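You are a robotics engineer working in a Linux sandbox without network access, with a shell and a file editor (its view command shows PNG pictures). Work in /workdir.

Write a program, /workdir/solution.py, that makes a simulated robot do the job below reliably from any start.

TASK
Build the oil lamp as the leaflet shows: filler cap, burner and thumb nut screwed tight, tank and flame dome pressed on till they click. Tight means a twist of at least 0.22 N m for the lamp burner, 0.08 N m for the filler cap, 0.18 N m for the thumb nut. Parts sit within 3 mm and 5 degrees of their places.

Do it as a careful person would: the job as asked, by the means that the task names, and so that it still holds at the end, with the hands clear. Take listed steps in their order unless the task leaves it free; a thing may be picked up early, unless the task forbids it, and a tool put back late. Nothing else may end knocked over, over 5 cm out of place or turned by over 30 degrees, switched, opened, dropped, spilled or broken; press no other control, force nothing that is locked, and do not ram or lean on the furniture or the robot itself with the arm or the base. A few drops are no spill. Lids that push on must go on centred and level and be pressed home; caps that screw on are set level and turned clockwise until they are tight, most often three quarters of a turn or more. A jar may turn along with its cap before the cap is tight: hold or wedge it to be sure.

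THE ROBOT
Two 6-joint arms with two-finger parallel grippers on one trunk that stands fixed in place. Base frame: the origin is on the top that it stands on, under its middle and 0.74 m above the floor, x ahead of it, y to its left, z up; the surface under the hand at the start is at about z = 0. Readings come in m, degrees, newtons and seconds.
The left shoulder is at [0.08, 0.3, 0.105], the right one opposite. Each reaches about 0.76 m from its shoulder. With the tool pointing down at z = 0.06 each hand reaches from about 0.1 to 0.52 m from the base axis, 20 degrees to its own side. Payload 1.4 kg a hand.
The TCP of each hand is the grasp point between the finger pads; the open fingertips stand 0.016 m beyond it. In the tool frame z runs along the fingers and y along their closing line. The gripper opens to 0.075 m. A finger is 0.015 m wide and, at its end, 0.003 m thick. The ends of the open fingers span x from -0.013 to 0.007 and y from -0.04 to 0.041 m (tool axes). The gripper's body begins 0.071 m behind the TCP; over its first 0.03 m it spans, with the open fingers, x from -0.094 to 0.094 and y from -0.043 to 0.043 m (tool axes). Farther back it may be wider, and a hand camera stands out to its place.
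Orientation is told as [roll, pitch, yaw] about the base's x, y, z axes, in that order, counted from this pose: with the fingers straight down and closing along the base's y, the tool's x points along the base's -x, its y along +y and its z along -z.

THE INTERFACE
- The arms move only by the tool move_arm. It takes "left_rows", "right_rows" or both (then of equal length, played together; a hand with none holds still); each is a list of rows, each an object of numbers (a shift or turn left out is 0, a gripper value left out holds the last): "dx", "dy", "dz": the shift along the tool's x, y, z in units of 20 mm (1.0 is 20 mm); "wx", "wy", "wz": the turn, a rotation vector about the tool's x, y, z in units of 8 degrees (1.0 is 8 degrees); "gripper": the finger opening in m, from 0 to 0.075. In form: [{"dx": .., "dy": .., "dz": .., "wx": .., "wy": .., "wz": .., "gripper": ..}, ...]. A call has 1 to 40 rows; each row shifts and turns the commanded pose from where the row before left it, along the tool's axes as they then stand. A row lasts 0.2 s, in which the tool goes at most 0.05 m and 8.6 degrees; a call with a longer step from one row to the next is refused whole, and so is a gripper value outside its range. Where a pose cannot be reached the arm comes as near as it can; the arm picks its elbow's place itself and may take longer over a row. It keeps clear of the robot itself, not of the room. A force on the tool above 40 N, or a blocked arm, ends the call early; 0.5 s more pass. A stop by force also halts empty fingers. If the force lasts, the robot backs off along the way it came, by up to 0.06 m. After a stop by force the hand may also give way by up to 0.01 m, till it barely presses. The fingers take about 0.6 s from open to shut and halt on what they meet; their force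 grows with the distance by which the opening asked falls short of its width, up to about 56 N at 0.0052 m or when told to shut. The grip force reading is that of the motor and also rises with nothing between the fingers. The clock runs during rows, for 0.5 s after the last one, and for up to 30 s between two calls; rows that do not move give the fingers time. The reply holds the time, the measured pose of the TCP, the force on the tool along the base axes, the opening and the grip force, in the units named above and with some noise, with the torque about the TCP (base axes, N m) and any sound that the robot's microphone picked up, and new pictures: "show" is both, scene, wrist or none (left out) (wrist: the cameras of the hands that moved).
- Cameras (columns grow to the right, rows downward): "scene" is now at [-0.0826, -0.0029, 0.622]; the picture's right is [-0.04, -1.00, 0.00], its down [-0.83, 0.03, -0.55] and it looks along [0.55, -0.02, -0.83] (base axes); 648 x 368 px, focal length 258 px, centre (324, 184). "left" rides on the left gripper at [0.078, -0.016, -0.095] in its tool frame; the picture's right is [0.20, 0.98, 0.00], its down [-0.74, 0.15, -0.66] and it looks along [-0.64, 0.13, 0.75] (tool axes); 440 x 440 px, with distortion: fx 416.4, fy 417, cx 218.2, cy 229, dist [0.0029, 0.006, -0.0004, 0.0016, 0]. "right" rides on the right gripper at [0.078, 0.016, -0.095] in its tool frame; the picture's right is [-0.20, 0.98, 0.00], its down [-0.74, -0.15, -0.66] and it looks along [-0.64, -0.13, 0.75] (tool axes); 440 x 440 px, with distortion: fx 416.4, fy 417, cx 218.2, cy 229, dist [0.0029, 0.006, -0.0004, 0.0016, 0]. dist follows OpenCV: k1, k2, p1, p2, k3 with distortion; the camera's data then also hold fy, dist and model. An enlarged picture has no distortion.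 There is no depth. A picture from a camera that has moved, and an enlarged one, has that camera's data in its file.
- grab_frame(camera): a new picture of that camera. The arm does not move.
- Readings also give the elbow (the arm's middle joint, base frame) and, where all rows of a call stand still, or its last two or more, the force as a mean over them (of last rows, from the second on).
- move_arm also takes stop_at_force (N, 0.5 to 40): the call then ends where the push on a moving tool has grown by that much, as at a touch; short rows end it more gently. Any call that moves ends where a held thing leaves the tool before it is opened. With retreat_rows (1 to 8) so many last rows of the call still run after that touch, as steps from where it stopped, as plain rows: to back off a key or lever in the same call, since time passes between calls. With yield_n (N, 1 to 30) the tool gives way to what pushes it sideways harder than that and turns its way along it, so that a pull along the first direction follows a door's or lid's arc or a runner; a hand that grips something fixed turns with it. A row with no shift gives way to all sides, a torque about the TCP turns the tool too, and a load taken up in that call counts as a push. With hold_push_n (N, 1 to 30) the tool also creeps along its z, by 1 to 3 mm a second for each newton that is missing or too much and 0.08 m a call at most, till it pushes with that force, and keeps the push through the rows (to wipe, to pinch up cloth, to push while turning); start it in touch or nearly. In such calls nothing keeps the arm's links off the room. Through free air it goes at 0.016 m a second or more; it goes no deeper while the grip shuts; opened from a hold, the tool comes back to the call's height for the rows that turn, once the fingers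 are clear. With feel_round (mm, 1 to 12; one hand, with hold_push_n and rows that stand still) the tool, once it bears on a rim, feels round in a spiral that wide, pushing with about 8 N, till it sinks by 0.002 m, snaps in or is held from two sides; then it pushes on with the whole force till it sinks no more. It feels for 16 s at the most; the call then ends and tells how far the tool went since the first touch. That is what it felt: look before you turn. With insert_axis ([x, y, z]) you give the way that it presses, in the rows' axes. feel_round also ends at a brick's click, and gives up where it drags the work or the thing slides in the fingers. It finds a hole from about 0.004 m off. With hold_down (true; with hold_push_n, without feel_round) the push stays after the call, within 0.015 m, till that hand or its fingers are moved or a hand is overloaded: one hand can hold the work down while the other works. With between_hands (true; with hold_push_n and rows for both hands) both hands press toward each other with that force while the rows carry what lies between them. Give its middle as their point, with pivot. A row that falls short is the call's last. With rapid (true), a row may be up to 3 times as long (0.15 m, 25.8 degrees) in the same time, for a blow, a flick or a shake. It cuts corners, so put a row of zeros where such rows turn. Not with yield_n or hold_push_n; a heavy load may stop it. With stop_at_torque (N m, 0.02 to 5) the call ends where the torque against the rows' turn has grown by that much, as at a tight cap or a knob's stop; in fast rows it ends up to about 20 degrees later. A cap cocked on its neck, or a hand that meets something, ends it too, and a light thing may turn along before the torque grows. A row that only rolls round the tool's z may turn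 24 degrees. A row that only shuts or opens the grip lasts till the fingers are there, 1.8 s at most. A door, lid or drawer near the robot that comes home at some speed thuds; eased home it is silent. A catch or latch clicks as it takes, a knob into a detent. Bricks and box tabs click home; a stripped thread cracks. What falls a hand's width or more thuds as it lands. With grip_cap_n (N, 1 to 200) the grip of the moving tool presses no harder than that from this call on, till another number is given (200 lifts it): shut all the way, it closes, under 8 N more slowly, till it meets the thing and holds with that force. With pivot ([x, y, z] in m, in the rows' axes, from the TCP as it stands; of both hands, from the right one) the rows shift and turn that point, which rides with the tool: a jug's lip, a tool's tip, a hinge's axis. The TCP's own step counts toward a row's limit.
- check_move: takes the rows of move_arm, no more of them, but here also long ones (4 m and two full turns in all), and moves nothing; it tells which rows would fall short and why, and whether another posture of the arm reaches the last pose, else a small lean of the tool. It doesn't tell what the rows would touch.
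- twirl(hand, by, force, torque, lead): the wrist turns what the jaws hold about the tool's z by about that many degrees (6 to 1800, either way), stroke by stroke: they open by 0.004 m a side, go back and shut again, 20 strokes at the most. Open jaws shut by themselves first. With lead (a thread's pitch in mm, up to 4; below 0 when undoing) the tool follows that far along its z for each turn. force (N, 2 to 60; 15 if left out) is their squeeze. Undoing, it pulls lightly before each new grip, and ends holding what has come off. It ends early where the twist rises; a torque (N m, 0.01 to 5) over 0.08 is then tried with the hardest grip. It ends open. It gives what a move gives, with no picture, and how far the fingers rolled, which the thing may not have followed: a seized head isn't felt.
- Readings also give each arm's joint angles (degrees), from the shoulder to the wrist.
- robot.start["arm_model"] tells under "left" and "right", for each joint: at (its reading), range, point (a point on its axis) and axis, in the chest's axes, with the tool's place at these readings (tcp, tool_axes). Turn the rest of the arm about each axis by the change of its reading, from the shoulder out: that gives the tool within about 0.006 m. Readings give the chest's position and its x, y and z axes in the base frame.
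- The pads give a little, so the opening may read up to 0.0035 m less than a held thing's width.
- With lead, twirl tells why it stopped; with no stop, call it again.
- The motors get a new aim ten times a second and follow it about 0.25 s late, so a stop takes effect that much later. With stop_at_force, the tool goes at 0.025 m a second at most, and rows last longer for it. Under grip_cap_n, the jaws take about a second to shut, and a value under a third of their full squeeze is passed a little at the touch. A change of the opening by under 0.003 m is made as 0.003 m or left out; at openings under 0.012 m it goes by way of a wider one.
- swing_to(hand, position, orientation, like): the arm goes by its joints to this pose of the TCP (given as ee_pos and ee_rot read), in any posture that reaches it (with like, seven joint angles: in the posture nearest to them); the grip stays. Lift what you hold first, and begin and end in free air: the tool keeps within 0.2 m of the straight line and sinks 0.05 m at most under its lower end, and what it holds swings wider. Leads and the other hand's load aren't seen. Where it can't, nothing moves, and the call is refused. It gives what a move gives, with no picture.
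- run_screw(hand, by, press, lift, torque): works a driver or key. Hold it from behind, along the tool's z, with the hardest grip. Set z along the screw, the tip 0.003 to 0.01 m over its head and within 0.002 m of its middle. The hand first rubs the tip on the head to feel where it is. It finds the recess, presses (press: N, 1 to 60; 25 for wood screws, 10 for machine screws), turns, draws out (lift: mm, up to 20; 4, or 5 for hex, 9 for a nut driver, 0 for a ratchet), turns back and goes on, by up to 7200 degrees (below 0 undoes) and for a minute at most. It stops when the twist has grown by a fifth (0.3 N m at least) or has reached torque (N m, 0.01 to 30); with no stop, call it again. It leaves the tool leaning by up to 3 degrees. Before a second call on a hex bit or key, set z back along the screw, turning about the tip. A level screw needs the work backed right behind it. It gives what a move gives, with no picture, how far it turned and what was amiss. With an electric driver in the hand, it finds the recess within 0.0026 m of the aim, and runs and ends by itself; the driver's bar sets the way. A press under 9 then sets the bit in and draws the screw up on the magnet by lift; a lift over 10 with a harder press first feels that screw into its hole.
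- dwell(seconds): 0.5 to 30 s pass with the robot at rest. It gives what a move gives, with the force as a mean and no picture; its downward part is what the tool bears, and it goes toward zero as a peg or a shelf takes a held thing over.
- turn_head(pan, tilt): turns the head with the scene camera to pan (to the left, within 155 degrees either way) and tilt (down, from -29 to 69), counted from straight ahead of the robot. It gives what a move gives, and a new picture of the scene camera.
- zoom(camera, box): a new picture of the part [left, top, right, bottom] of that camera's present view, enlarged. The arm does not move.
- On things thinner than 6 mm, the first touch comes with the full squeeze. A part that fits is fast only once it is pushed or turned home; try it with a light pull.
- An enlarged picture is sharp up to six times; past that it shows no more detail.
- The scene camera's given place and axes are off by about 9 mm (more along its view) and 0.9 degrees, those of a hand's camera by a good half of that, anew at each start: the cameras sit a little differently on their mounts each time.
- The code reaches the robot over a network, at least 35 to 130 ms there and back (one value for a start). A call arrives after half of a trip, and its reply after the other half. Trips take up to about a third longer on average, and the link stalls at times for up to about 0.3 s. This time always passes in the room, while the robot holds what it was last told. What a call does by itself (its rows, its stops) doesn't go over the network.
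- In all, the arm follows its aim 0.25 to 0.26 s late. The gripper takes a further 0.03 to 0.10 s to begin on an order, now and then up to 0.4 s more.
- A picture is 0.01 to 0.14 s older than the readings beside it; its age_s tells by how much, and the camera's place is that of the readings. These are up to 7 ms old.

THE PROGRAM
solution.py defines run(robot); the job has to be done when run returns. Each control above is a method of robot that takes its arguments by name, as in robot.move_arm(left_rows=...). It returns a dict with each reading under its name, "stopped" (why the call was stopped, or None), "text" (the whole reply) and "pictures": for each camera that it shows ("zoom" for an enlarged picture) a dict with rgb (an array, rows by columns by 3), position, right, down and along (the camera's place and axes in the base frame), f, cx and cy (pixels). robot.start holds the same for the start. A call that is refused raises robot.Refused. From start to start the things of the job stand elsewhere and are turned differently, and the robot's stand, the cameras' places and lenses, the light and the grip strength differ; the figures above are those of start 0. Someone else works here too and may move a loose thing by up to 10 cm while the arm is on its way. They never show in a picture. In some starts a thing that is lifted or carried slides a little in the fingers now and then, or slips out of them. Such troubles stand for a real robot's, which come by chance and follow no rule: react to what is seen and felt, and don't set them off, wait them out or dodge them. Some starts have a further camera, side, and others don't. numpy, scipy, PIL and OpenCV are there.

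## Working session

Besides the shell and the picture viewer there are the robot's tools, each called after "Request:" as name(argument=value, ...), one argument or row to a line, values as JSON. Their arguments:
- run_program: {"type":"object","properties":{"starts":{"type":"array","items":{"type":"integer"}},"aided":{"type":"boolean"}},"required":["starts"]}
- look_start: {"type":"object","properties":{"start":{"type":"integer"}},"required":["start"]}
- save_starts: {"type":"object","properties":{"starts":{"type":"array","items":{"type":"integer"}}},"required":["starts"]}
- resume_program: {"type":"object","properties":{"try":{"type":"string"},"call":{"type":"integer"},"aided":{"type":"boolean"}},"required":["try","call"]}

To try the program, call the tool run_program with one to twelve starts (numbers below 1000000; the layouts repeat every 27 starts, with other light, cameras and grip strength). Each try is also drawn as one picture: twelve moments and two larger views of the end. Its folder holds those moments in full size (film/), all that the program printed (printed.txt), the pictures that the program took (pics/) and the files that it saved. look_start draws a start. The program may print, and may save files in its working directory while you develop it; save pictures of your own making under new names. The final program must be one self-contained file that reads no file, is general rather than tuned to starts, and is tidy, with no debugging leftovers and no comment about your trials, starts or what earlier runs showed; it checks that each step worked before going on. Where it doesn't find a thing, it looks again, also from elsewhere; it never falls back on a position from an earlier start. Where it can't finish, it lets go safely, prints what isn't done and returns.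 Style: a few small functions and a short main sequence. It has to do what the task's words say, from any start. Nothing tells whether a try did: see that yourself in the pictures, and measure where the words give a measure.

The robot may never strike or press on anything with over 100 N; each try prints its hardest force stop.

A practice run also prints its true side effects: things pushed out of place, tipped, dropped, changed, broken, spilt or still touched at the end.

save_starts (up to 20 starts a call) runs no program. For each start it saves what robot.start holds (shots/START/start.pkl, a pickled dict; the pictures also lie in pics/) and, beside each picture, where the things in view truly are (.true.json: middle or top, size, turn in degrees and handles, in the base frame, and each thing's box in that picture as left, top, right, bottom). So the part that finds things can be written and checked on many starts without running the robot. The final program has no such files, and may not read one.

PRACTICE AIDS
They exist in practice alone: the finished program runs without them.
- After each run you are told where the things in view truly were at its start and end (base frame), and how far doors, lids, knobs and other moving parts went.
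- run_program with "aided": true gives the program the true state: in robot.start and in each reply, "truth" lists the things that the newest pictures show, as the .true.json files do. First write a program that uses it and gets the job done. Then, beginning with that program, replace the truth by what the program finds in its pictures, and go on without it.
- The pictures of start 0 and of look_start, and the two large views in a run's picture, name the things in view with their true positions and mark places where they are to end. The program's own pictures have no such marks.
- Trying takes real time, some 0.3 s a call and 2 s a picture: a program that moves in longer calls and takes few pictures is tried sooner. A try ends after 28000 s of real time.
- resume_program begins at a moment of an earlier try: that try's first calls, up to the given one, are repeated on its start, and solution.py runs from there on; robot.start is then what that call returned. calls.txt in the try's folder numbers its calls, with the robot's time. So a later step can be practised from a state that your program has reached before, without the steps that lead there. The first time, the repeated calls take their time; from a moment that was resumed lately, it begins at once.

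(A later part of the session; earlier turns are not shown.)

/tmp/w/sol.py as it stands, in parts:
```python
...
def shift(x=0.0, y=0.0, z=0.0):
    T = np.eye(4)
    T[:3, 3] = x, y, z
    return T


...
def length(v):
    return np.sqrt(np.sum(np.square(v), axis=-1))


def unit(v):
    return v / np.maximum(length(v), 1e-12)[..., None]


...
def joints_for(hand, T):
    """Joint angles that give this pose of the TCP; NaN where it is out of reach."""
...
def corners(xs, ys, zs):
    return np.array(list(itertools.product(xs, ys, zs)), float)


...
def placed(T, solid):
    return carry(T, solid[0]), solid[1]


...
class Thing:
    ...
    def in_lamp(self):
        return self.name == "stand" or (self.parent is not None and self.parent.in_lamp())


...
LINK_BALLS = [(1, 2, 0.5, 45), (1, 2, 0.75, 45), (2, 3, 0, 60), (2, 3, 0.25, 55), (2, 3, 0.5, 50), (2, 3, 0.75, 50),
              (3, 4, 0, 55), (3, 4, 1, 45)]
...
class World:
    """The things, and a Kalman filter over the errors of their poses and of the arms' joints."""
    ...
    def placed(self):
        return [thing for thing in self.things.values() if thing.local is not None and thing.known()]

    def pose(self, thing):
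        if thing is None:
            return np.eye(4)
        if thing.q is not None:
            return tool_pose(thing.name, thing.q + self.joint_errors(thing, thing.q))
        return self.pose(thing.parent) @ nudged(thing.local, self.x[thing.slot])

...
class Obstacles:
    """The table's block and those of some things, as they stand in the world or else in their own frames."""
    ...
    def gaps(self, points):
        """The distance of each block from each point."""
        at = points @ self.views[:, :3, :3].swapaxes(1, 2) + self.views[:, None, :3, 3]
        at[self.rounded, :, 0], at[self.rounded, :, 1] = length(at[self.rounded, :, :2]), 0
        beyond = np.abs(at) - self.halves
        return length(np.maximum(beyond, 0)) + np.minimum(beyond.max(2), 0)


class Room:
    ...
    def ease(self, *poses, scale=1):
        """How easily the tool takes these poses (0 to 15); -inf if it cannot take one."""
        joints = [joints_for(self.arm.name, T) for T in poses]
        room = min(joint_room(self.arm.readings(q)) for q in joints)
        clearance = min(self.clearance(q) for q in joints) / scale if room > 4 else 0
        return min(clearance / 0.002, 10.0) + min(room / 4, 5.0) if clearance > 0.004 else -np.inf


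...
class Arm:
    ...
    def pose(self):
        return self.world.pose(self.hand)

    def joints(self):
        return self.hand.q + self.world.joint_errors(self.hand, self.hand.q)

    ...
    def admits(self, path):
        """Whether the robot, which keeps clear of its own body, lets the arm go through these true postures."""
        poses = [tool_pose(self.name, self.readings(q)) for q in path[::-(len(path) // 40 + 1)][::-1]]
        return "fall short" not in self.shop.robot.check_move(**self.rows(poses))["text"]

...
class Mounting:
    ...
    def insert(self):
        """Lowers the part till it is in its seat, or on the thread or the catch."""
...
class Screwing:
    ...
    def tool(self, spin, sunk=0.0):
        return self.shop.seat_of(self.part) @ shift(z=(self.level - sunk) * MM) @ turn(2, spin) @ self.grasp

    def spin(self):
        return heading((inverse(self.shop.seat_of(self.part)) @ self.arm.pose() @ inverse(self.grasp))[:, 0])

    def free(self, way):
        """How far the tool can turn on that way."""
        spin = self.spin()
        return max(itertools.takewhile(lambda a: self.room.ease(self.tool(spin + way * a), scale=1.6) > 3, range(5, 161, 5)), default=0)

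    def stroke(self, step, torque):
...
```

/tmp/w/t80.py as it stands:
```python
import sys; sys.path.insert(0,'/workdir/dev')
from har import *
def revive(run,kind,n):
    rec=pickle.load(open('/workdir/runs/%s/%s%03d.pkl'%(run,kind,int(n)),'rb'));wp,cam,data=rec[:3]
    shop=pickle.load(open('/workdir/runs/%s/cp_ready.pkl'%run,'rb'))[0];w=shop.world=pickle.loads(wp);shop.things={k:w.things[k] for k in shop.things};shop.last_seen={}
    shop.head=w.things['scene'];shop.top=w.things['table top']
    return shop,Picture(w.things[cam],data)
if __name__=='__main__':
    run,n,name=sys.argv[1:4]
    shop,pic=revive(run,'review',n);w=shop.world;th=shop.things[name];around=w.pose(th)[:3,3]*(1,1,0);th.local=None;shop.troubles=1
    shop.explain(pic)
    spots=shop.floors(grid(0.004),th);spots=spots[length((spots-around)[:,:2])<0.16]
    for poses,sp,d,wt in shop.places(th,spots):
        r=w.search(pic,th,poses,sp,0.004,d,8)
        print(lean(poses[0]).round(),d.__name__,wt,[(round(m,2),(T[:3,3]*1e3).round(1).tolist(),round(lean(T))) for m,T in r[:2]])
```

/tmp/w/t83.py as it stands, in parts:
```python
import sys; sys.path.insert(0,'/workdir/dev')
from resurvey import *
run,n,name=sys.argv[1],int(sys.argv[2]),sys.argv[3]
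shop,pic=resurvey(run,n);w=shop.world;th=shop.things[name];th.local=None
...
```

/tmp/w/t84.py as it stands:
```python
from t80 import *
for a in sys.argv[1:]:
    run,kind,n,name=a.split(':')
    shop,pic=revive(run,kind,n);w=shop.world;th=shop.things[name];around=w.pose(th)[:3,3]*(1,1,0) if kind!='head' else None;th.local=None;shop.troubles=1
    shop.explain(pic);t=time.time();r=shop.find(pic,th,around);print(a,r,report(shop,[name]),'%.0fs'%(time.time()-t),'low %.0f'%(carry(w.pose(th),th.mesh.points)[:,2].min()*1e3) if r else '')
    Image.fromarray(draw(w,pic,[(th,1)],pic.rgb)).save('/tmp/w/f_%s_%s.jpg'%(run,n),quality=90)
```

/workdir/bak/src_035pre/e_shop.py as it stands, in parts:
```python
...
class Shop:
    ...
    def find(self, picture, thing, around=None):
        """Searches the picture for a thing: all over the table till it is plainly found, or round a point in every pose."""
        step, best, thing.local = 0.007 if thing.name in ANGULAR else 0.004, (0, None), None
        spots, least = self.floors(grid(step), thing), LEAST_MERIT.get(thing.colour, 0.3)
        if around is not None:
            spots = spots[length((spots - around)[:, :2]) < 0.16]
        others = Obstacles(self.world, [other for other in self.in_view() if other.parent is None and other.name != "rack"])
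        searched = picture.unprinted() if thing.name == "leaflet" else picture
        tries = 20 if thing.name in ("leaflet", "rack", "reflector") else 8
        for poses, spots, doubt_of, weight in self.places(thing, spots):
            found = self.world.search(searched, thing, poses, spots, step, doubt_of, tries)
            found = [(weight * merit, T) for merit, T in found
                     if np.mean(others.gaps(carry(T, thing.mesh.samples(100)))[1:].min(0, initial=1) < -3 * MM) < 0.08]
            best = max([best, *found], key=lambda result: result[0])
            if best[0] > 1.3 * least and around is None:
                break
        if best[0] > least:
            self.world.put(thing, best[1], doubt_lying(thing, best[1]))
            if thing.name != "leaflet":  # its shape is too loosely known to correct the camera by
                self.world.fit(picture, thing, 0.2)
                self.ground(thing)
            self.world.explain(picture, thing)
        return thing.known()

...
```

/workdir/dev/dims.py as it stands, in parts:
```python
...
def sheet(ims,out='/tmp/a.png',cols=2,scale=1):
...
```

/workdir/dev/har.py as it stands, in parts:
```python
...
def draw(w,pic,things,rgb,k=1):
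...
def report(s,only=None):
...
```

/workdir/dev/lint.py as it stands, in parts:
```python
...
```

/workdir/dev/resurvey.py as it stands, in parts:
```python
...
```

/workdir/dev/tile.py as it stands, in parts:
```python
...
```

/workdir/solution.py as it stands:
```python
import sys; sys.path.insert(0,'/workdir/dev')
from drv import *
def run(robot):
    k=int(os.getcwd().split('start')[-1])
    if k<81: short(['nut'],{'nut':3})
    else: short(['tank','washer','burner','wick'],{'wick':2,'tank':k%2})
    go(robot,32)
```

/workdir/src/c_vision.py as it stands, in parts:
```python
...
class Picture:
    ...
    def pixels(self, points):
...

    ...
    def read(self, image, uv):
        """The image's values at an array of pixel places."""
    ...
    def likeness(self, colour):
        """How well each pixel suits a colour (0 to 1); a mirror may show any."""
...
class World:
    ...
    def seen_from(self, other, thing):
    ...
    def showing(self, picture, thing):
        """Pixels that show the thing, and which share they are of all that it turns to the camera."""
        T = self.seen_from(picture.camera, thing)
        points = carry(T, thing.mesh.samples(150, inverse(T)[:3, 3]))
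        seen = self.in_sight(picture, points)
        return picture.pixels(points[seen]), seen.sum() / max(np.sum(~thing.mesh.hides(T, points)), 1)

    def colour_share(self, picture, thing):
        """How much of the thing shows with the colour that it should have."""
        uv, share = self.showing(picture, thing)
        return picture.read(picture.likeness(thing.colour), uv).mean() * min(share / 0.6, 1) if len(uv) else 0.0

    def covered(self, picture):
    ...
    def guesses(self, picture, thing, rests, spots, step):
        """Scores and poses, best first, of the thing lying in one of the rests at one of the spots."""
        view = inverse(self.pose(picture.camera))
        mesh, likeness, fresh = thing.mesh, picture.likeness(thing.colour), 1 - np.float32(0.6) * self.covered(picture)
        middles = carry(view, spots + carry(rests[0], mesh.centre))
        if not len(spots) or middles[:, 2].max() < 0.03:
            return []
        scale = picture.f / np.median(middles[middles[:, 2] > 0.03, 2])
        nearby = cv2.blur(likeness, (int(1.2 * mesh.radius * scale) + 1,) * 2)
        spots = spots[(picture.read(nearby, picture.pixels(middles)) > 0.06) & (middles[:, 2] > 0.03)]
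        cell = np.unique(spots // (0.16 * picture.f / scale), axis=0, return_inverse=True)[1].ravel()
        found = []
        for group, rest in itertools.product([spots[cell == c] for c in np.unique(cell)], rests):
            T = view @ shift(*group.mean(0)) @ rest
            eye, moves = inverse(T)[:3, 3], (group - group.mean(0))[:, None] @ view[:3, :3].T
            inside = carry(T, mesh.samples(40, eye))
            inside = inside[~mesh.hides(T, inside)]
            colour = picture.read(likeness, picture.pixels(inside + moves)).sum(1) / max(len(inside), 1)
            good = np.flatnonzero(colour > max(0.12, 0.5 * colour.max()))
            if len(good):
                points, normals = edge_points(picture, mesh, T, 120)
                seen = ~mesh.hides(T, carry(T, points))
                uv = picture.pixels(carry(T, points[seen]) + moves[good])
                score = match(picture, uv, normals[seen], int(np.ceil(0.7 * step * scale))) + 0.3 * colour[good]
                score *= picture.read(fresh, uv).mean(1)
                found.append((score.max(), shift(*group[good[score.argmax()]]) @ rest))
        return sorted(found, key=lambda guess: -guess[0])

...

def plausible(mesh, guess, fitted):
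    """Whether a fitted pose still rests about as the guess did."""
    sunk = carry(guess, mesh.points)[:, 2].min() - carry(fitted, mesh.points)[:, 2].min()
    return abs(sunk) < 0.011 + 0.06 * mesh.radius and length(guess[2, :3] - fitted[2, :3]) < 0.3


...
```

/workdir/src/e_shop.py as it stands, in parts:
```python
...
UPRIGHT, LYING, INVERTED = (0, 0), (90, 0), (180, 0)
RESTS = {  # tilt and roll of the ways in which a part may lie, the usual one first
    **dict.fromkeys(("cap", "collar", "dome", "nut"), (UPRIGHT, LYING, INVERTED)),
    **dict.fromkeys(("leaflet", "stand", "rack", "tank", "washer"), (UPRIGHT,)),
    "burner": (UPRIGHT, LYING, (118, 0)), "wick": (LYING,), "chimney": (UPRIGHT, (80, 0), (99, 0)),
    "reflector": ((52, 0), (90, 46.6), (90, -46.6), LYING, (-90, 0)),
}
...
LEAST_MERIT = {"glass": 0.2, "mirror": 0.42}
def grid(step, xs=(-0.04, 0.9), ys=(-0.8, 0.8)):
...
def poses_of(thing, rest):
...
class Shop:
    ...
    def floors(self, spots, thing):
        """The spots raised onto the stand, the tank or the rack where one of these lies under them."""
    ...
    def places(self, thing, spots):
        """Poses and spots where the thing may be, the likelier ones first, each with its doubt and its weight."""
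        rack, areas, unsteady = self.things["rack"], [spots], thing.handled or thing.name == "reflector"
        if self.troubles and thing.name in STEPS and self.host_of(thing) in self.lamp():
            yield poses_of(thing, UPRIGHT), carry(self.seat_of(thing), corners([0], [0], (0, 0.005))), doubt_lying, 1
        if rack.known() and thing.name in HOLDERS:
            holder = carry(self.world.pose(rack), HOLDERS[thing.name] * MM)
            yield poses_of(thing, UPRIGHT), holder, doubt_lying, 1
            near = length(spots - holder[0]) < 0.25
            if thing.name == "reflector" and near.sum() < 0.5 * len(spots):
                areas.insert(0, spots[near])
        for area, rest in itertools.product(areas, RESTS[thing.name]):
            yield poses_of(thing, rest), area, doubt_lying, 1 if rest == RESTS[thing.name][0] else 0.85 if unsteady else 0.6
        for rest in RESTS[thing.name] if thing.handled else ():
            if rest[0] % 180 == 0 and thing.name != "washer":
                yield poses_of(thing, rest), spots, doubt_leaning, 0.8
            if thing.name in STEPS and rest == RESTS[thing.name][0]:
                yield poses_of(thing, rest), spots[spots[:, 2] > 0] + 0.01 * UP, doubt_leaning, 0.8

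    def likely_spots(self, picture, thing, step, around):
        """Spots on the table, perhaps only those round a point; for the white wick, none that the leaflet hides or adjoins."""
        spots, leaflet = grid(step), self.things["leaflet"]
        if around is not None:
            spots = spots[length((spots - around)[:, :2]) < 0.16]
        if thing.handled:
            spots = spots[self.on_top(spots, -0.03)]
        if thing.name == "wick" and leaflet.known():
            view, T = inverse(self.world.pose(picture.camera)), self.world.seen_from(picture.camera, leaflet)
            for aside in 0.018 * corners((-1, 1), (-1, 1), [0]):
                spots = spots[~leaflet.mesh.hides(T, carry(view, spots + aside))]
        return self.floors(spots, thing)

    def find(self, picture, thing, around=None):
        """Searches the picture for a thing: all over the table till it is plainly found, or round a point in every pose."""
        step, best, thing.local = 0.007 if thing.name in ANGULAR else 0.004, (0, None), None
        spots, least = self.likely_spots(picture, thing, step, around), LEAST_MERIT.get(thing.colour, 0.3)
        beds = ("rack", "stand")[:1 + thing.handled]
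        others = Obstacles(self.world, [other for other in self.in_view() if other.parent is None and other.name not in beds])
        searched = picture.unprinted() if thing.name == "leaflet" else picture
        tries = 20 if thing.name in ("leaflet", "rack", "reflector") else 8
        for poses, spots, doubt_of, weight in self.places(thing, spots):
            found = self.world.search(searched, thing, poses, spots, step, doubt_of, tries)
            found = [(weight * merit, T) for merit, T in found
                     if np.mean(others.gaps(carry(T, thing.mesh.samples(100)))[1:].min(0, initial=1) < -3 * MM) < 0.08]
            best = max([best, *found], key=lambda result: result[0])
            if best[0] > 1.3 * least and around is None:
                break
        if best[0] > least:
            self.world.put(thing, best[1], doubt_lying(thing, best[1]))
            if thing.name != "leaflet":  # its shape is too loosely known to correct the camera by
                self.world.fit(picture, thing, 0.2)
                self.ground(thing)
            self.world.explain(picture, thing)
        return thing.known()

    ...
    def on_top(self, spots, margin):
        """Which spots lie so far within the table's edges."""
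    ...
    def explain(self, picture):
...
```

View /tmp/w/a.jpg

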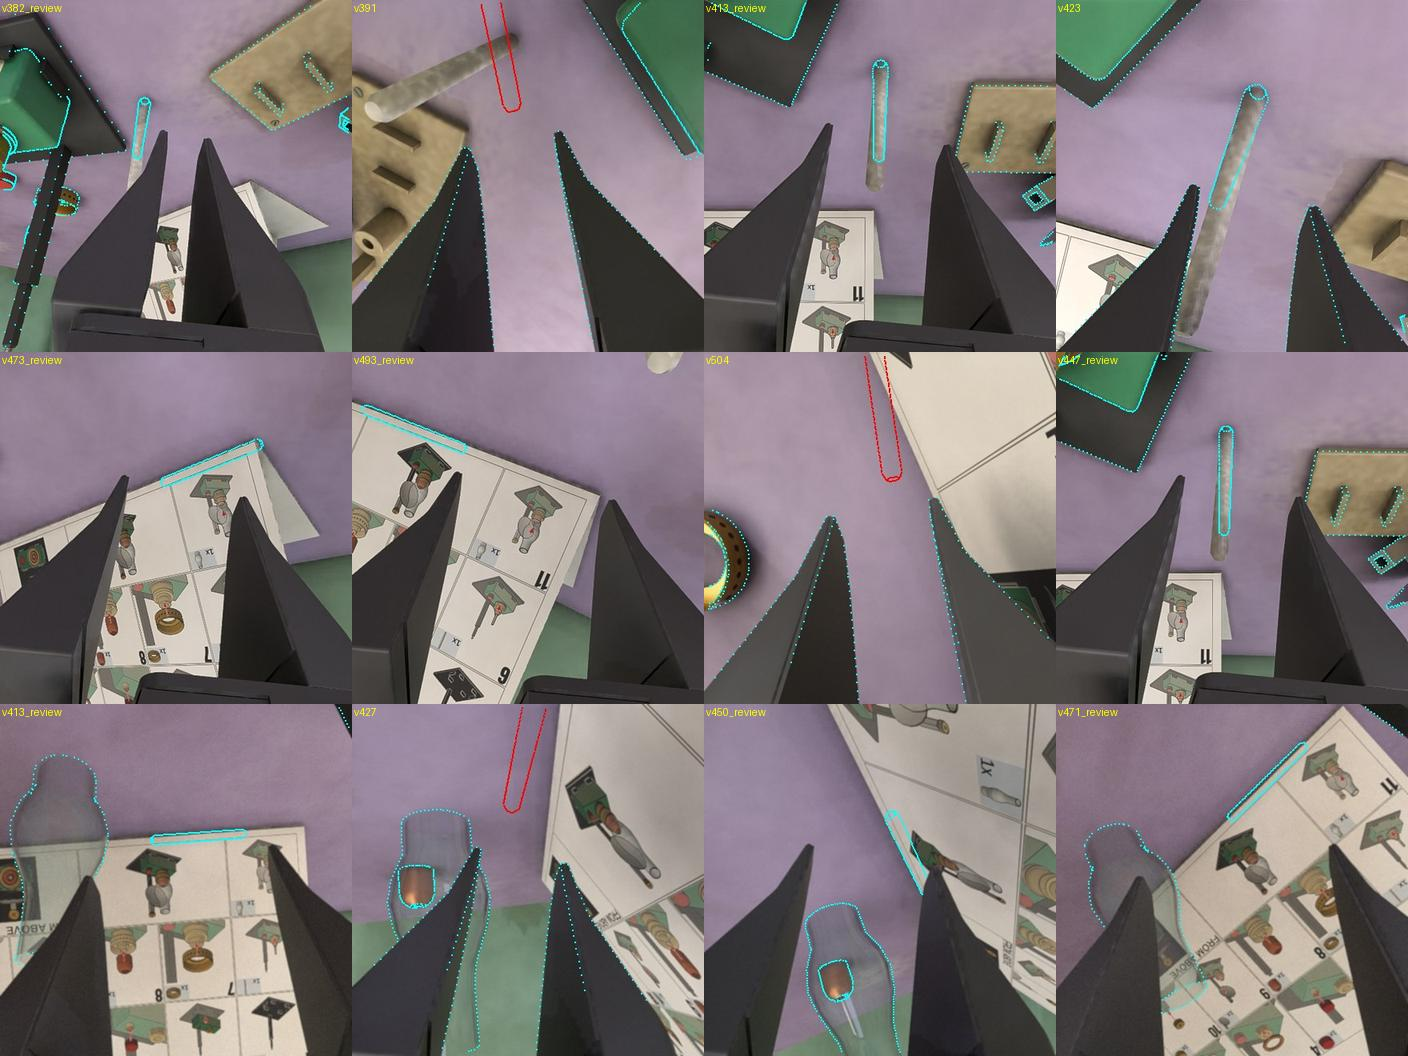

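```bash
cd /workdir; python3 - <<'E'
import sys; sys.path.insert(0,'dev'); from sub import sub
sub('c_vision.py',
('''        """Pixels that show the thing, and which share they are of all that it turns to the camera."""''',
 '''        """Points (camera frame) of the thing that show, and which share they are of all that it turns to the camera."""'''),
('''        return picture.pixels(points[seen]), seen.sum() / max''','''        return points[seen], seen.sum() / max'''),
('''        uv, share = self.showing(picture, thing)
        return picture.read(picture.likeness(thing.colour), uv).mean() * min(share / 0.6, 1) if len(uv) else 0.0
''','''        points, share = self.showing(picture, thing)
        return tinted(picture, thing, self.seen_from(picture.camera, thing), points) * min(share / 0.6, 1) if share else 0.0
'''),
('''            colour = picture.read(likeness, picture.pixels(inside + moves)).sum(1) / max(len(inside), 1)
''','''            colour = tinted(picture, thing, T, inside + moves)
'''),
('''def plausible(''','''def tinted(picture, thing, T, points):
    """How well each set of points on a thing posed at T suits its colour; a stray wick must not be part of a white sheet."""
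    def share(aside):
        return picture.read(picture.likeness(thing.colour), picture.pixels(points + aside)).sum(-1) / max(points.shape[-2], 1)

    aside = 0.014 * unit(np.cross(T[:3, 2], T[:3, 3]))
    return share(0) - (1.5 * np.maximum(share(aside), share(-aside)) if thing.name == "wick" and thing.handled else 0)


def plausible('''))
sub('e_shop.py',
(('''
    def likely_spots(''','''    def find(self'''),'''
'''),
('''        spots, least = self.likely_spots(picture, thing, step, around), LEAST_MERIT.get(thing.colour, 0.3)
''','''        spots, least = self.floors(grid(step), thing), LEAST_MERIT.get(thing.colour, 0.3)
        if around is not None:
            spots = spots[length((spots - around)[:, :2]) < 0.16]
        if thing.handled:
            spots = spots[self.on_top(spots, -0.03)]
'''),
('''        for area, rest in itertools.product(areas, RESTS[thing.name]):
''','''        if thing.name == "wick" and thing.handled:
            yield poses_of(thing, UPRIGHT), spots, doubt_lying, 1
        for area, rest in itertools.product(areas, RESTS[thing.name]):
'''))
E
sed -n '/def places/,/return thing.known()/p' src/e_shop.py; cd /tmp/w; sed -i 's/^    Image.fromarray(draw.*//' t84.py;  export OMP_NUM_THREADS=1; python3 t84.py 034_start70:head:996:wick 034_start71:head:989:wick 034_start76:head:998:wick 035_start85:review:{382,413,447,473,493}:wick > o1.txt 2>&1 & python3 t84.py 035_start82:review:{413,450,471,515,546,566}:wick 035_start85:review:{527,607,643}:wick; wait; cat o1.txt
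```

```text
    def places(self, thing, spots):
        """Poses and spots where the thing may be, the likelier ones first, each with its doubt and its weight."""
        rack, areas, unsteady = self.things["rack"], [spots], thing.handled or thing.name == "reflector"
        if self.troubles and thing.name in STEPS and self.host_of(thing) in self.lamp():
            yield poses_of(thing, UPRIGHT), carry(self.seat_of(thing), corners([0], [0], (0, 0.005))), doubt_lying, 1
        if rack.known() and thing.name in HOLDERS:
            holder = carry(self.world.pose(rack), HOLDERS[thing.name] * MM)
            yield poses_of(thing, UPRIGHT), holder, doubt_lying, 1
            near = length(spots - holder[0]) < 0.25
            if thing.name == "reflector" and near.sum() < 0.5 * len(spots):
                areas.insert(0, spots[near])
        if thing.name == "wick" and thing.handled:
            yield poses_of(thing, UPRIGHT), spots, doubt_lying, 1
        for area, rest in itertools.product(areas, RESTS[thing.name]):
            yield poses_of(thing, rest), area, doubt_lying, 1 if rest == RESTS[thing.name][0] else 0.85 if unsteady else 0.6
        for rest in RESTS[thing.name] if thing.handled else ():
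            if rest[0] % 180 == 0 and thing.name != "washer":
                yield poses_of(thing, rest), spots, doubt_leaning, 0.8
            if thing.name in STEPS and rest == RESTS[thing.name][0]:
                yield poses_of(thing, rest), spots[spots[:, 2] > 0] + 0.01 * UP, doubt_leaning, 0.8

    def find(self, picture, thing, around=None):
        """Searches the picture for a thing: all over the table till it is plainly found, or round a point in every pose."""
        step, best, thing.local = 0.007 if thing.name in ANGULAR else 0.004, (0, None), None
        spots, least = self.floors(grid(step), thing), LEAST_MERIT.get(thing.colour, 0.3)
        if around is not None:
            spots = spots[length((spots - around)[:, :2]) < 0.16]
        if thing.handled:
            spots = spots[self.on_top(spots, -0.03)]
        beds = ("rack", "stand")[:1 + thing.handled]
        others = Obstacles(self.world, [other for other in self.in_view() if other.parent is None and other.name not in beds])
        searched = picture.unprinted() if thing.name == "leaflet" else picture
        tries = 20 if thing.name in ("leaflet", "rack", "reflector") else 8
        for poses, spots, doubt_of, weight in self.places(thing, spots):
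            found = self.world.search(searched, thing, poses, spots, step, doubt_of, tries)
            found = [(weight * merit, T) for merit, T in found
                     if np.mean(others.gaps(carry(T, thing.mesh.samples(100)))[1:].min(0, initial=1) < -3 * MM) < 0.08]
            best = max([best, *found], key=lambda result: result[0])
            if best[0] > 1.3 * least and around is None:
                break
        if best[0] > least:
            self.world.put(thing, best[1], doubt_lying(thing, best[1]))
            if thing.name != "leaflet":  # its shape is too loosely known to correct the camera by
                self.world.fit(picture, thing, 0.2)
                self.ground(thing)
            self.world.explain(picture, thing)
        return thing.known()
035_start82:review:413:wick True wick [523,41,51] L11 2s low -1
035_start82:review:450:wick True wick [515,-107,52] 2s low -0
035_start82:review:471:wick False wick ? 1s 
035_start82:review:515:wick False wick ? 2s 
035_start82:review:546:wick True wick [512,-75,5] L90 2s low -0
035_start82:review:566:wick True wick [512,-97,4] L90 2s low -0
035_start85:review:527:wick True wick [386,104,15] L89 2s low 10
035_start85:review:607:wick True wick [626,93,10] L83 2s low 0
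035_start85:review:643:wick False wick ? 2s 
034_start70:head:996:wick True wick [313,94,4] L89 3s low -0
034_start71:head:989:wick True wick [251,-62,14] L88 3s low 8
034_start76:head:998:wick True wick [314,146,11] L85 3s low 3
035_start85:review:382:wick True wick [355,108,52] 3s low -0
035_start85:review:413:wick True wick [358,108,52] L3 3s low -0
035_start85:review:447:wick True wick [355,108,52] 3s low -0
035_start85:review:473:wick False wick ? 1s 
035_start85:review:493:wick True wick [532,-82,8] L85 2s low -0
```

```bash
cd /tmp/w; cat > t86.py <<'E'
from t80 import *
_s=World.search;best=[]
def search(w,*a):
    r=_s(w,*a);best.append('%.2f'%r[0][0] if r else '-');return r
World.search=search
for a in sys.argv[1:]:
    run,kind,n,name=a.split(':');best.clear()
    shop,pic=revive(run,kind,n);w=shop.world;th=shop.things[name];around=w.pose(th)[:3,3]*(1,1,0) if kind!='head' else None;th.local=None;shop.troubles=1
    raw=pic.rgb.copy();shop.explain(pic);r=shop.find(pic,th,around);print(a,r,report(shop,[name]),*best)
    Image.fromarray(draw(w,pic,[(th,1)],raw)).save('/tmp/w/f_%s_%s.jpg'%(run[-2:],n),quality=90)
E
export OMP_NUM_THREADS=1; python3 t86.py 035_start85:review:{382,493,527,607}:wick > o1.txt 2>&1 & python3 t86.py 035_start82:review:{413,450,546,566}:wick; wait; cat o1.txt; python3 /workdir/dev/tile.py -c 4 -s 0.8 -o a.jpg f_85_{382,493,527,607}.jpg f_82_{413,450,546,566}.jpg
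```

```text
035_start82:review:413:wick True wick [523,41,51] L11 - - 0.30 0.25 -
035_start82:review:450:wick True wick [515,-107,52] - - 0.33 0.33 -
035_start82:review:546:wick True wick [512,-75,5] L90 - - - 0.33 -
035_start82:review:566:wick True wick [512,-97,4] L90 - - -0.01 0.35 -
035_start85:review:382:wick True wick [355,108,52] - - 0.65 0.38 -
035_start85:review:493:wick True wick [532,-82,8] L85 - - - 0.31 -
035_start85:review:527:wick True wick [386,104,15] L89 - - 0.47 0.49 -
035_start85:review:607:wick True wick [626,93,10] L83 - - 0.09 0.66 -
```

View /tmp/w/a.jpg

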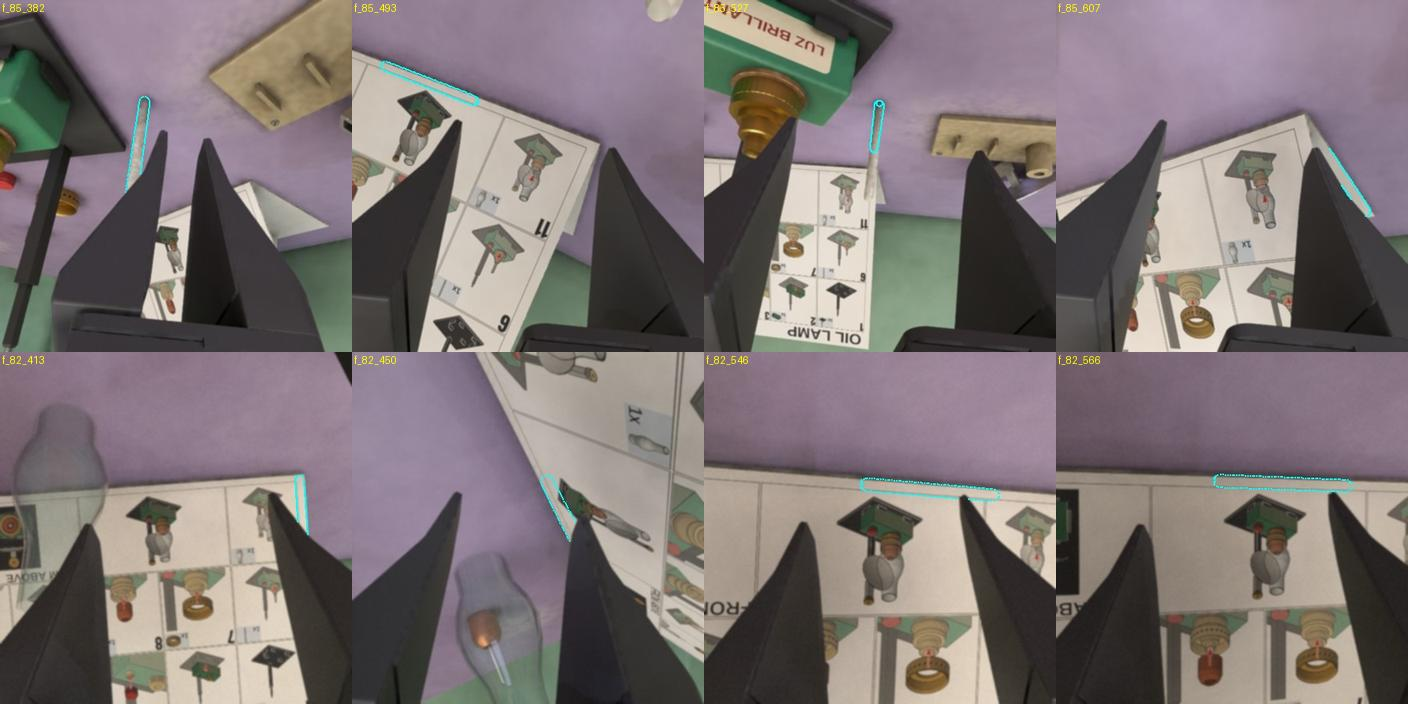

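```bash
cd /workdir/runs; python3 - <<'E'
from PIL import Image
import glob,re
W=Image.new('RGB',(1500,560))
for k,(r,after,box) in enumerate((('035_start82',400,(600,230,1100,790)),('035_start81',440,(330,230,830,790)),('035_start83',300,(330,230,830,790)))):
    f=min((f for f in glob.glob(r+'/v*_survey.jpg') if int(re.findall(r'v(\d+)_',f)[0])>after),key=lambda f:int(re.findall(r'v(\d+)_',f)[0]));print(f)
    W.paste(Image.open(f).crop(box),(k*500,0))
W.save('/tmp/w/a.jpg',quality=90)
E
show(){ awk -v n="$2" '/injected/{c++} c>=n' $1/trace.txt | grep -v "^#\| ask \|bearings\|  < \|^> recover\|^> mount\|find wick" | sed 's/fingers [0-9.\/]*, //; s/(real.*//; s/survey.*\(wick [^;]*\).*/survey \1/' | cut -c1-110 ; echo -----; }; show 035_start82 1 | sed -n '63,100p'
```

```text
035_start82/v410_survey.jpg
035_start81/v453_survey.jpg
035_start83/v394_survey.jpg
  survey wick [39,414,-10] L90
> make_room wick 
> set_aside wick 
!! wick: no way to move the wick
  survey wick [38,414,-10] L90
  #718 review gone ['wick'] wick ?
  survey wick [38,411,-9] L91
> make_room wick 
> set_aside wick 
!! wick: no way to move the wick
  survey wick [37,411,-9] L92
  #748 review gone ['wick'] wick ?
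  survey wick [37,410,-9] L92
> make_room wick 
> set_aside wick 
!! wick: no way to move the wick
  survey wick [37,410,-8] L92
  #778 review gone [] wick [44,359,-8] L87
> take wick left w9 f5 t70 a0 
  #782 look L: wick 0.47/4.0, rack 0.65/1.1, reflector 0.57/0.3 
  #784 look L: wick 0.80/1.6, rack 0.39/1.4, reflector 0.49/0.3 
!! wick: the left hand has no proper grip
  survey wick [43,364,-3] L89
  #813 review gone [] wick [38,417,-6] L84
> take wick left w9 f6 t50 a0 
  #817 look L: fingers 0.83/0.1 MISS wick
!! wick: the wick is not where it was
  survey wick [-5,4,11] L79
  #839 review gone [] wick [-2,1,0] L89
> take wick left w9 f5 t65 a0 
  #843 look L: wick 0.92/0.7, stand 0.82/0.9 
  #845 look L: wick 0.79/0.4, stand 0.73/0.7 
  #851 look L: wick 0.91/0.5, stand 0.50/0.2, tank 0.77/0.7 
!! injected at [307.   39.7 109.3] lean 63
!! wick: dropped
  survey wick [-4,2,1] L91
  #876 review gone [] wick [-2,2,0] L91
> make_room wick 
```

View /tmp/w/a.jpg

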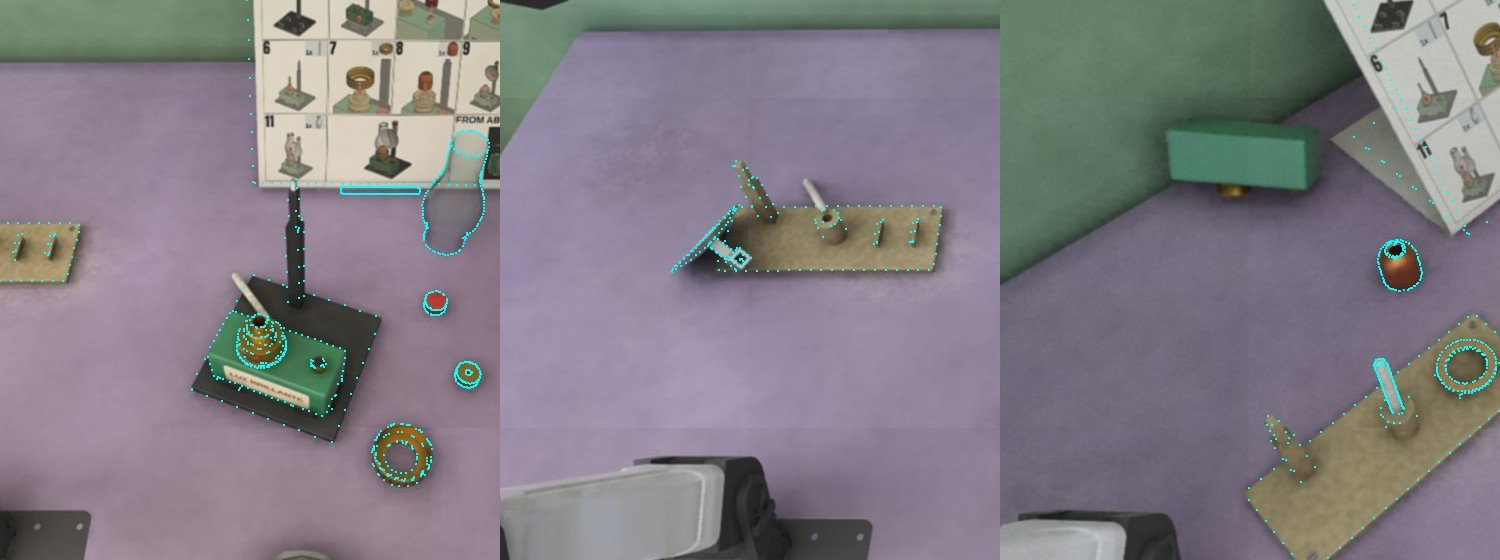

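```bash
cd /workdir; python3 - <<'E'
import sys; sys.path.insert(0,'dev'); from sub import sub
sub('e_shop.py',
('''        if thing.name == "wick" and thing.handled:
            yield poses_of(thing, UPRIGHT), spots, doubt_lying, 1
        for area, rest in itertools.product(areas, RESTS[thing.name]):
            yield poses_of(thing, rest), area, doubt_lying, 1 if rest == RESTS[thing.name][0] else 0.85 if unsteady else 0.6
''','''        for area, rest in itertools.product(areas, RESTS[thing.name]):
            yield poses_of(thing, rest), area, doubt_lying, 1 if rest == RESTS[thing.name][0] else 0.85 if unsteady else 0.6
        for tilt in (0, 45, 68) if thing.name == "wick" and thing.handled else ():
            yield poses_of(thing, (tilt, 0)), spots, doubt_lying, 0.85 if tilt else 1
'''),
('''        if thing.handled:
            spots = spots[self.on_top(spots, -0.03)]
''','''        if thing.handled:
            spots = spots[self.on_top(spots, -0.03)]
        if thing.handled and thing.name == "wick":  # the leaflet's margins look much like it
            paper = Obstacles(self.world, [other for other in self.world.placed() if other.name == "leaflet"])
            spots, least = spots[paper.gaps(spots)[1:].min(0, initial=1) > 0.015], 0.42
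'''))
E
cd /tmp/w; export OMP_NUM_THREADS=1; ls /workdir/runs/035_start8[125]/trouble* | tr '\n' ' ' | sed 's/.workdir.runs.035_start//g; s/trouble//g; s/.pkl//g'; echo; sed -i 's/^for poses,sp,d,wt in shop.places.*/for poses,sp,d,wt in []:/' t83.py
```

```text
81/135 81/403 81/435 81/456 81/476 81/497 81/519 81/541 81/562 81/596 81/634 81/674 81/705 81/725 81/746 81/806 81/841 81/882 81/903 81/925 82/392 82/428 82/450 82/494 82/546 82/566 82/600 82/637 82/668 82/701 82/730 82/761 82/792 82/818 82/856 85/121 85/362 85/392 85/426 85/452 85/473 85/505 85/556 85/589 85/622 85/654 85/684 85/712 85/745 85/778 85/824 
```

```bash
cd /tmp/w; export OMP_NUM_THREADS=1; (python3 t83.py 035_start81 435 wick; python3 t83.py 035_start85 362 wick) >o1.txt 2>&1 & python3 t83.py 035_start82 392 wick; wait; python3 t86.py 035_start81:head:435:wick 035_start85:head:362:wick 035_start85:review:{382,493,527,607}:wick 034_start70:head:996:wick > o1.txt 2>&1 & python3 t86.py 035_start82:head:392:wick 035_start82:review:{413,450,546,689,778,839}:wick 034_start76:head:998:wick; wait; cat o1.txt; grep "review" /workdir/runs/035_start81/trace.txt | cut -c1-80 | tail -14
```

```text
last {} stand [262.   16.4   0.3]
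035_start82:head:392:wick True wick [321,54,13] L87 - - 0.73
035_start82:review:413:wick False wick ? - - - 0.26 0.33 0.21 -
035_start82:review:450:wick False wick ? - - -0.02 - - - -
035_start82:review:546:wick False wick ? - - - - 0.21 0.13 -
035_start82:review:689:wick False wick ? - - 0.15 - 0.10 0.13 -
035_start82:review:778:wick False wick ? - - - - - - -
035_start82:review:839:wick True wick [318,53,15] L90 - - 0.74 - 0.51 0.76 0.75
034_start76:head:998:wick True wick [311,142,16] L89 - - 0.80
035_start81:head:435:wick True wick [443,320,9] L93 - 0.19 0.66
035_start85:head:362:wick True wick [355,108,52] - - 0.53 0.56
035_start85:review:382:wick True wick [355,108,52] - - 0.36 0.65 0.40 0.39 -
035_start85:review:493:wick False wick ? - - - - 0.20 0.22 -
035_start85:review:527:wick True wick [385,104,16] L89 - - 0.49 0.47 0.54 0.50 -
035_start85:review:607:wick True wick [523,-132,19] L80 - - 0.56 0.15 0.34 0.19 -
034_start70:head:996:wick True wick [313,94,4] L89 - - 0.89
  #541 review gone [] wick [182,-268,-19] L87
  #562 review gone [] wick [107,-268,-16] L84
  #584 review gone [] wick [106,-269,-19] L91
  #617 review gone [] wick [106,-268,-18] L92
  #656 review gone [] wick [35,-304,-11] L87
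  #696 review gone [] wick [163,-260,-6] L87
  #725 review gone [] wick [143,-265,-10] L77
  #746 review gone [] wick [175,-266,-16] L84
  #768 review gone ['wick'] wick ?
  #828 review gone [] wick [142,-249,-18] L92
  #863 review gone ['wick'] wick ?
  #903 review gone [] wick [144,-273,-17] L93
  #925 review gone [] wick [155,-266,-20] L89
  #946 review gone [] wick [139,-264,-19] L91
```

```bash
cd /workdir; python3 dev/build.py /tmp/w/sol.py; awk 'length>130{print FILENAME":"FNR": "length}' src/*.py; awk 'length>130' src/*.py; cat dev/build.py
```

```text
src/d_arm.py:43: 136
src/d_arm.py:44: 134
src/d_arm.py:169: 131
src/f_job.py:147: 134
src/f_job.py:150: 137
src/g_mount.py:220: 136
        self.lenient = np.array([(owner in near) & (tips if owner and owner.in_lamp() else fingers) for owner in self.obstacles.owners])
        self.lenient[[owner is world.things["trunk"] for owner in self.obstacles.owners], -len(LINK_BALLS):2 - len(LINK_BALLS)] = True
        """Commands these poses, a row each; the reply's "stopped" also tells of a row that fell short and of a link that leant."""
    poses = [shift(*aside) @ tool @ shift(z=-back) for back in (0.06, 0.03, 0) for aside in spare * corners((-1, 1), (-1, 1), [-0.4])]
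    return np.isfinite(path).all() and arm.admits([*np.linspace(arm.joints(), front, 4)[1:], *np.linspace(front, path[0], 4)[1:], *path])
        return max(itertools.takewhile(lambda a: self.room.ease(self.tool(spin + way * a), scale=1.6) > 3, range(5, 161, 5)), default=0)
import glob,re,sys
parts=[re.sub(r'^from [a-g]_\w+ import \*\n\s*\n','',open(f).read()) for f in sorted(glob.glob('/workdir/src/[a-g]_*.py'))]
open(sys.argv[1] if len(sys.argv)>1 else '/workdir/solution.py','w').write('\n\n'.join(p.strip('\n')+'\n' for p in parts))
```

```bash
cd /workdir; python3 - <<'E'
import sys; sys.path.insert(0,'dev'); from sub import sub
sub('d_arm.py',
('''        self.lenient = np.array([(owner in near) & (tips if owner and owner.in_lamp() else fingers) for owner in self.obstacles.owners])
        self.lenient[[owner is world.things["trunk"] for owner in self.obstacles.owners], -len(LINK_BALLS):2 - len(LINK_BALLS)] = True
''','''        owners = self.obstacles.owners
        self.lenient = np.array([(owner in near) & (tips if owner and owner.in_lamp() else fingers) for owner in owners])
        self.lenient[[owner is world.things["trunk"] for owner in owners], -len(LINK_BALLS):2 - len(LINK_BALLS)] = True
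'''),
('''the reply's "stopped" also tells of a row that fell short and of a link that leant."""''','''the reply's "stopped" also tells of a short row or a leaning link."""'''))
sub('f_job.py',
('''    poses = [shift(*aside) @ tool @ shift(z=-back) for back in (0.06, 0.03, 0) for aside in spare * corners((-1, 1), (-1, 1), [-0.4])]
    path = [joints_for(arm.name, T) for T in poses]
    front = path[0] * (0.7, 1, 1, 1, 1, 1)
    return np.isfinite(path).all() and arm.admits([*np.linspace(arm.joints(), front, 4)[1:], *np.linspace(front, path[0], 4)[1:], *path])
''','''    asides = spare * corners((-1, 1), (-1, 1), [-0.4])
    path = [joints_for(arm.name, shift(*aside) @ tool @ shift(z=-back)) for back in (0.06, 0.03, 0) for aside in asides]
    front = path[0] * (0.7, 1, 1, 1, 1, 1)
    lead_in = [*np.linspace(arm.joints(), front, 4)[1:], *np.linspace(front, path[0], 4)[1:]]
    return np.isfinite(path).all() and arm.admits(lead_in + path)
'''))
sub('g_mount.py',
('''        spin = self.spin()
        return max(itertools.takewhile(lambda a: self.room.ease(self.tool(spin + way * a), scale=1.6) > 3, range(5, 161, 5)), default=0)
''','''        spin, angles = self.spin(), range(5, 161, 5)
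        return max(itertools.takewhile(lambda a: self.room.ease(self.tool(spin + way * a), scale=1.6) > 3, angles), default=0)
'''))
E
python3 dev/build.py /tmp/w/sol.py && python3 dev/lint.py && python3 dev/build.py && cp -r src bak/src_036 && cp solution.py bak/solution_036.py && python3 -c "import solution" && wc solution.py; grep -n "#" solution.py | grep -v "# -----" | cut -c1-160
```

```text
unused {'run'}
unused methods []
2457 lines; long 0
  2456  15279 122304 solution.py
286:STEPS = {  # the seat on the host; heights over it where the part is clear, enters and is caught; side play;
287:    # the height and the radius to be watched (all in mm); the twist that makes it tight (N m)
300:COLOURS = {  # ranges of log red/green, log green/blue and log brightness, relative to the table's
551:EDGE_BIAS = 0.15 * MM  # a thing may look this much stouter or slimmer, which makes its size a poor gauge of depth
1192:RESTS = {  # tilt and roll of the ways in which a part may lie, the usual one first
1383:        if thing.handled and thing.name == "wick":  # the leaflet's margins look much like it
1399:            if thing.name != "leaflet":  # its shape is too loosely known to correct the camera by
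1597:GRIPS = {  # where the pads bear, the width there and how far they reach down (mm), best tilt, squeeze (N)
```

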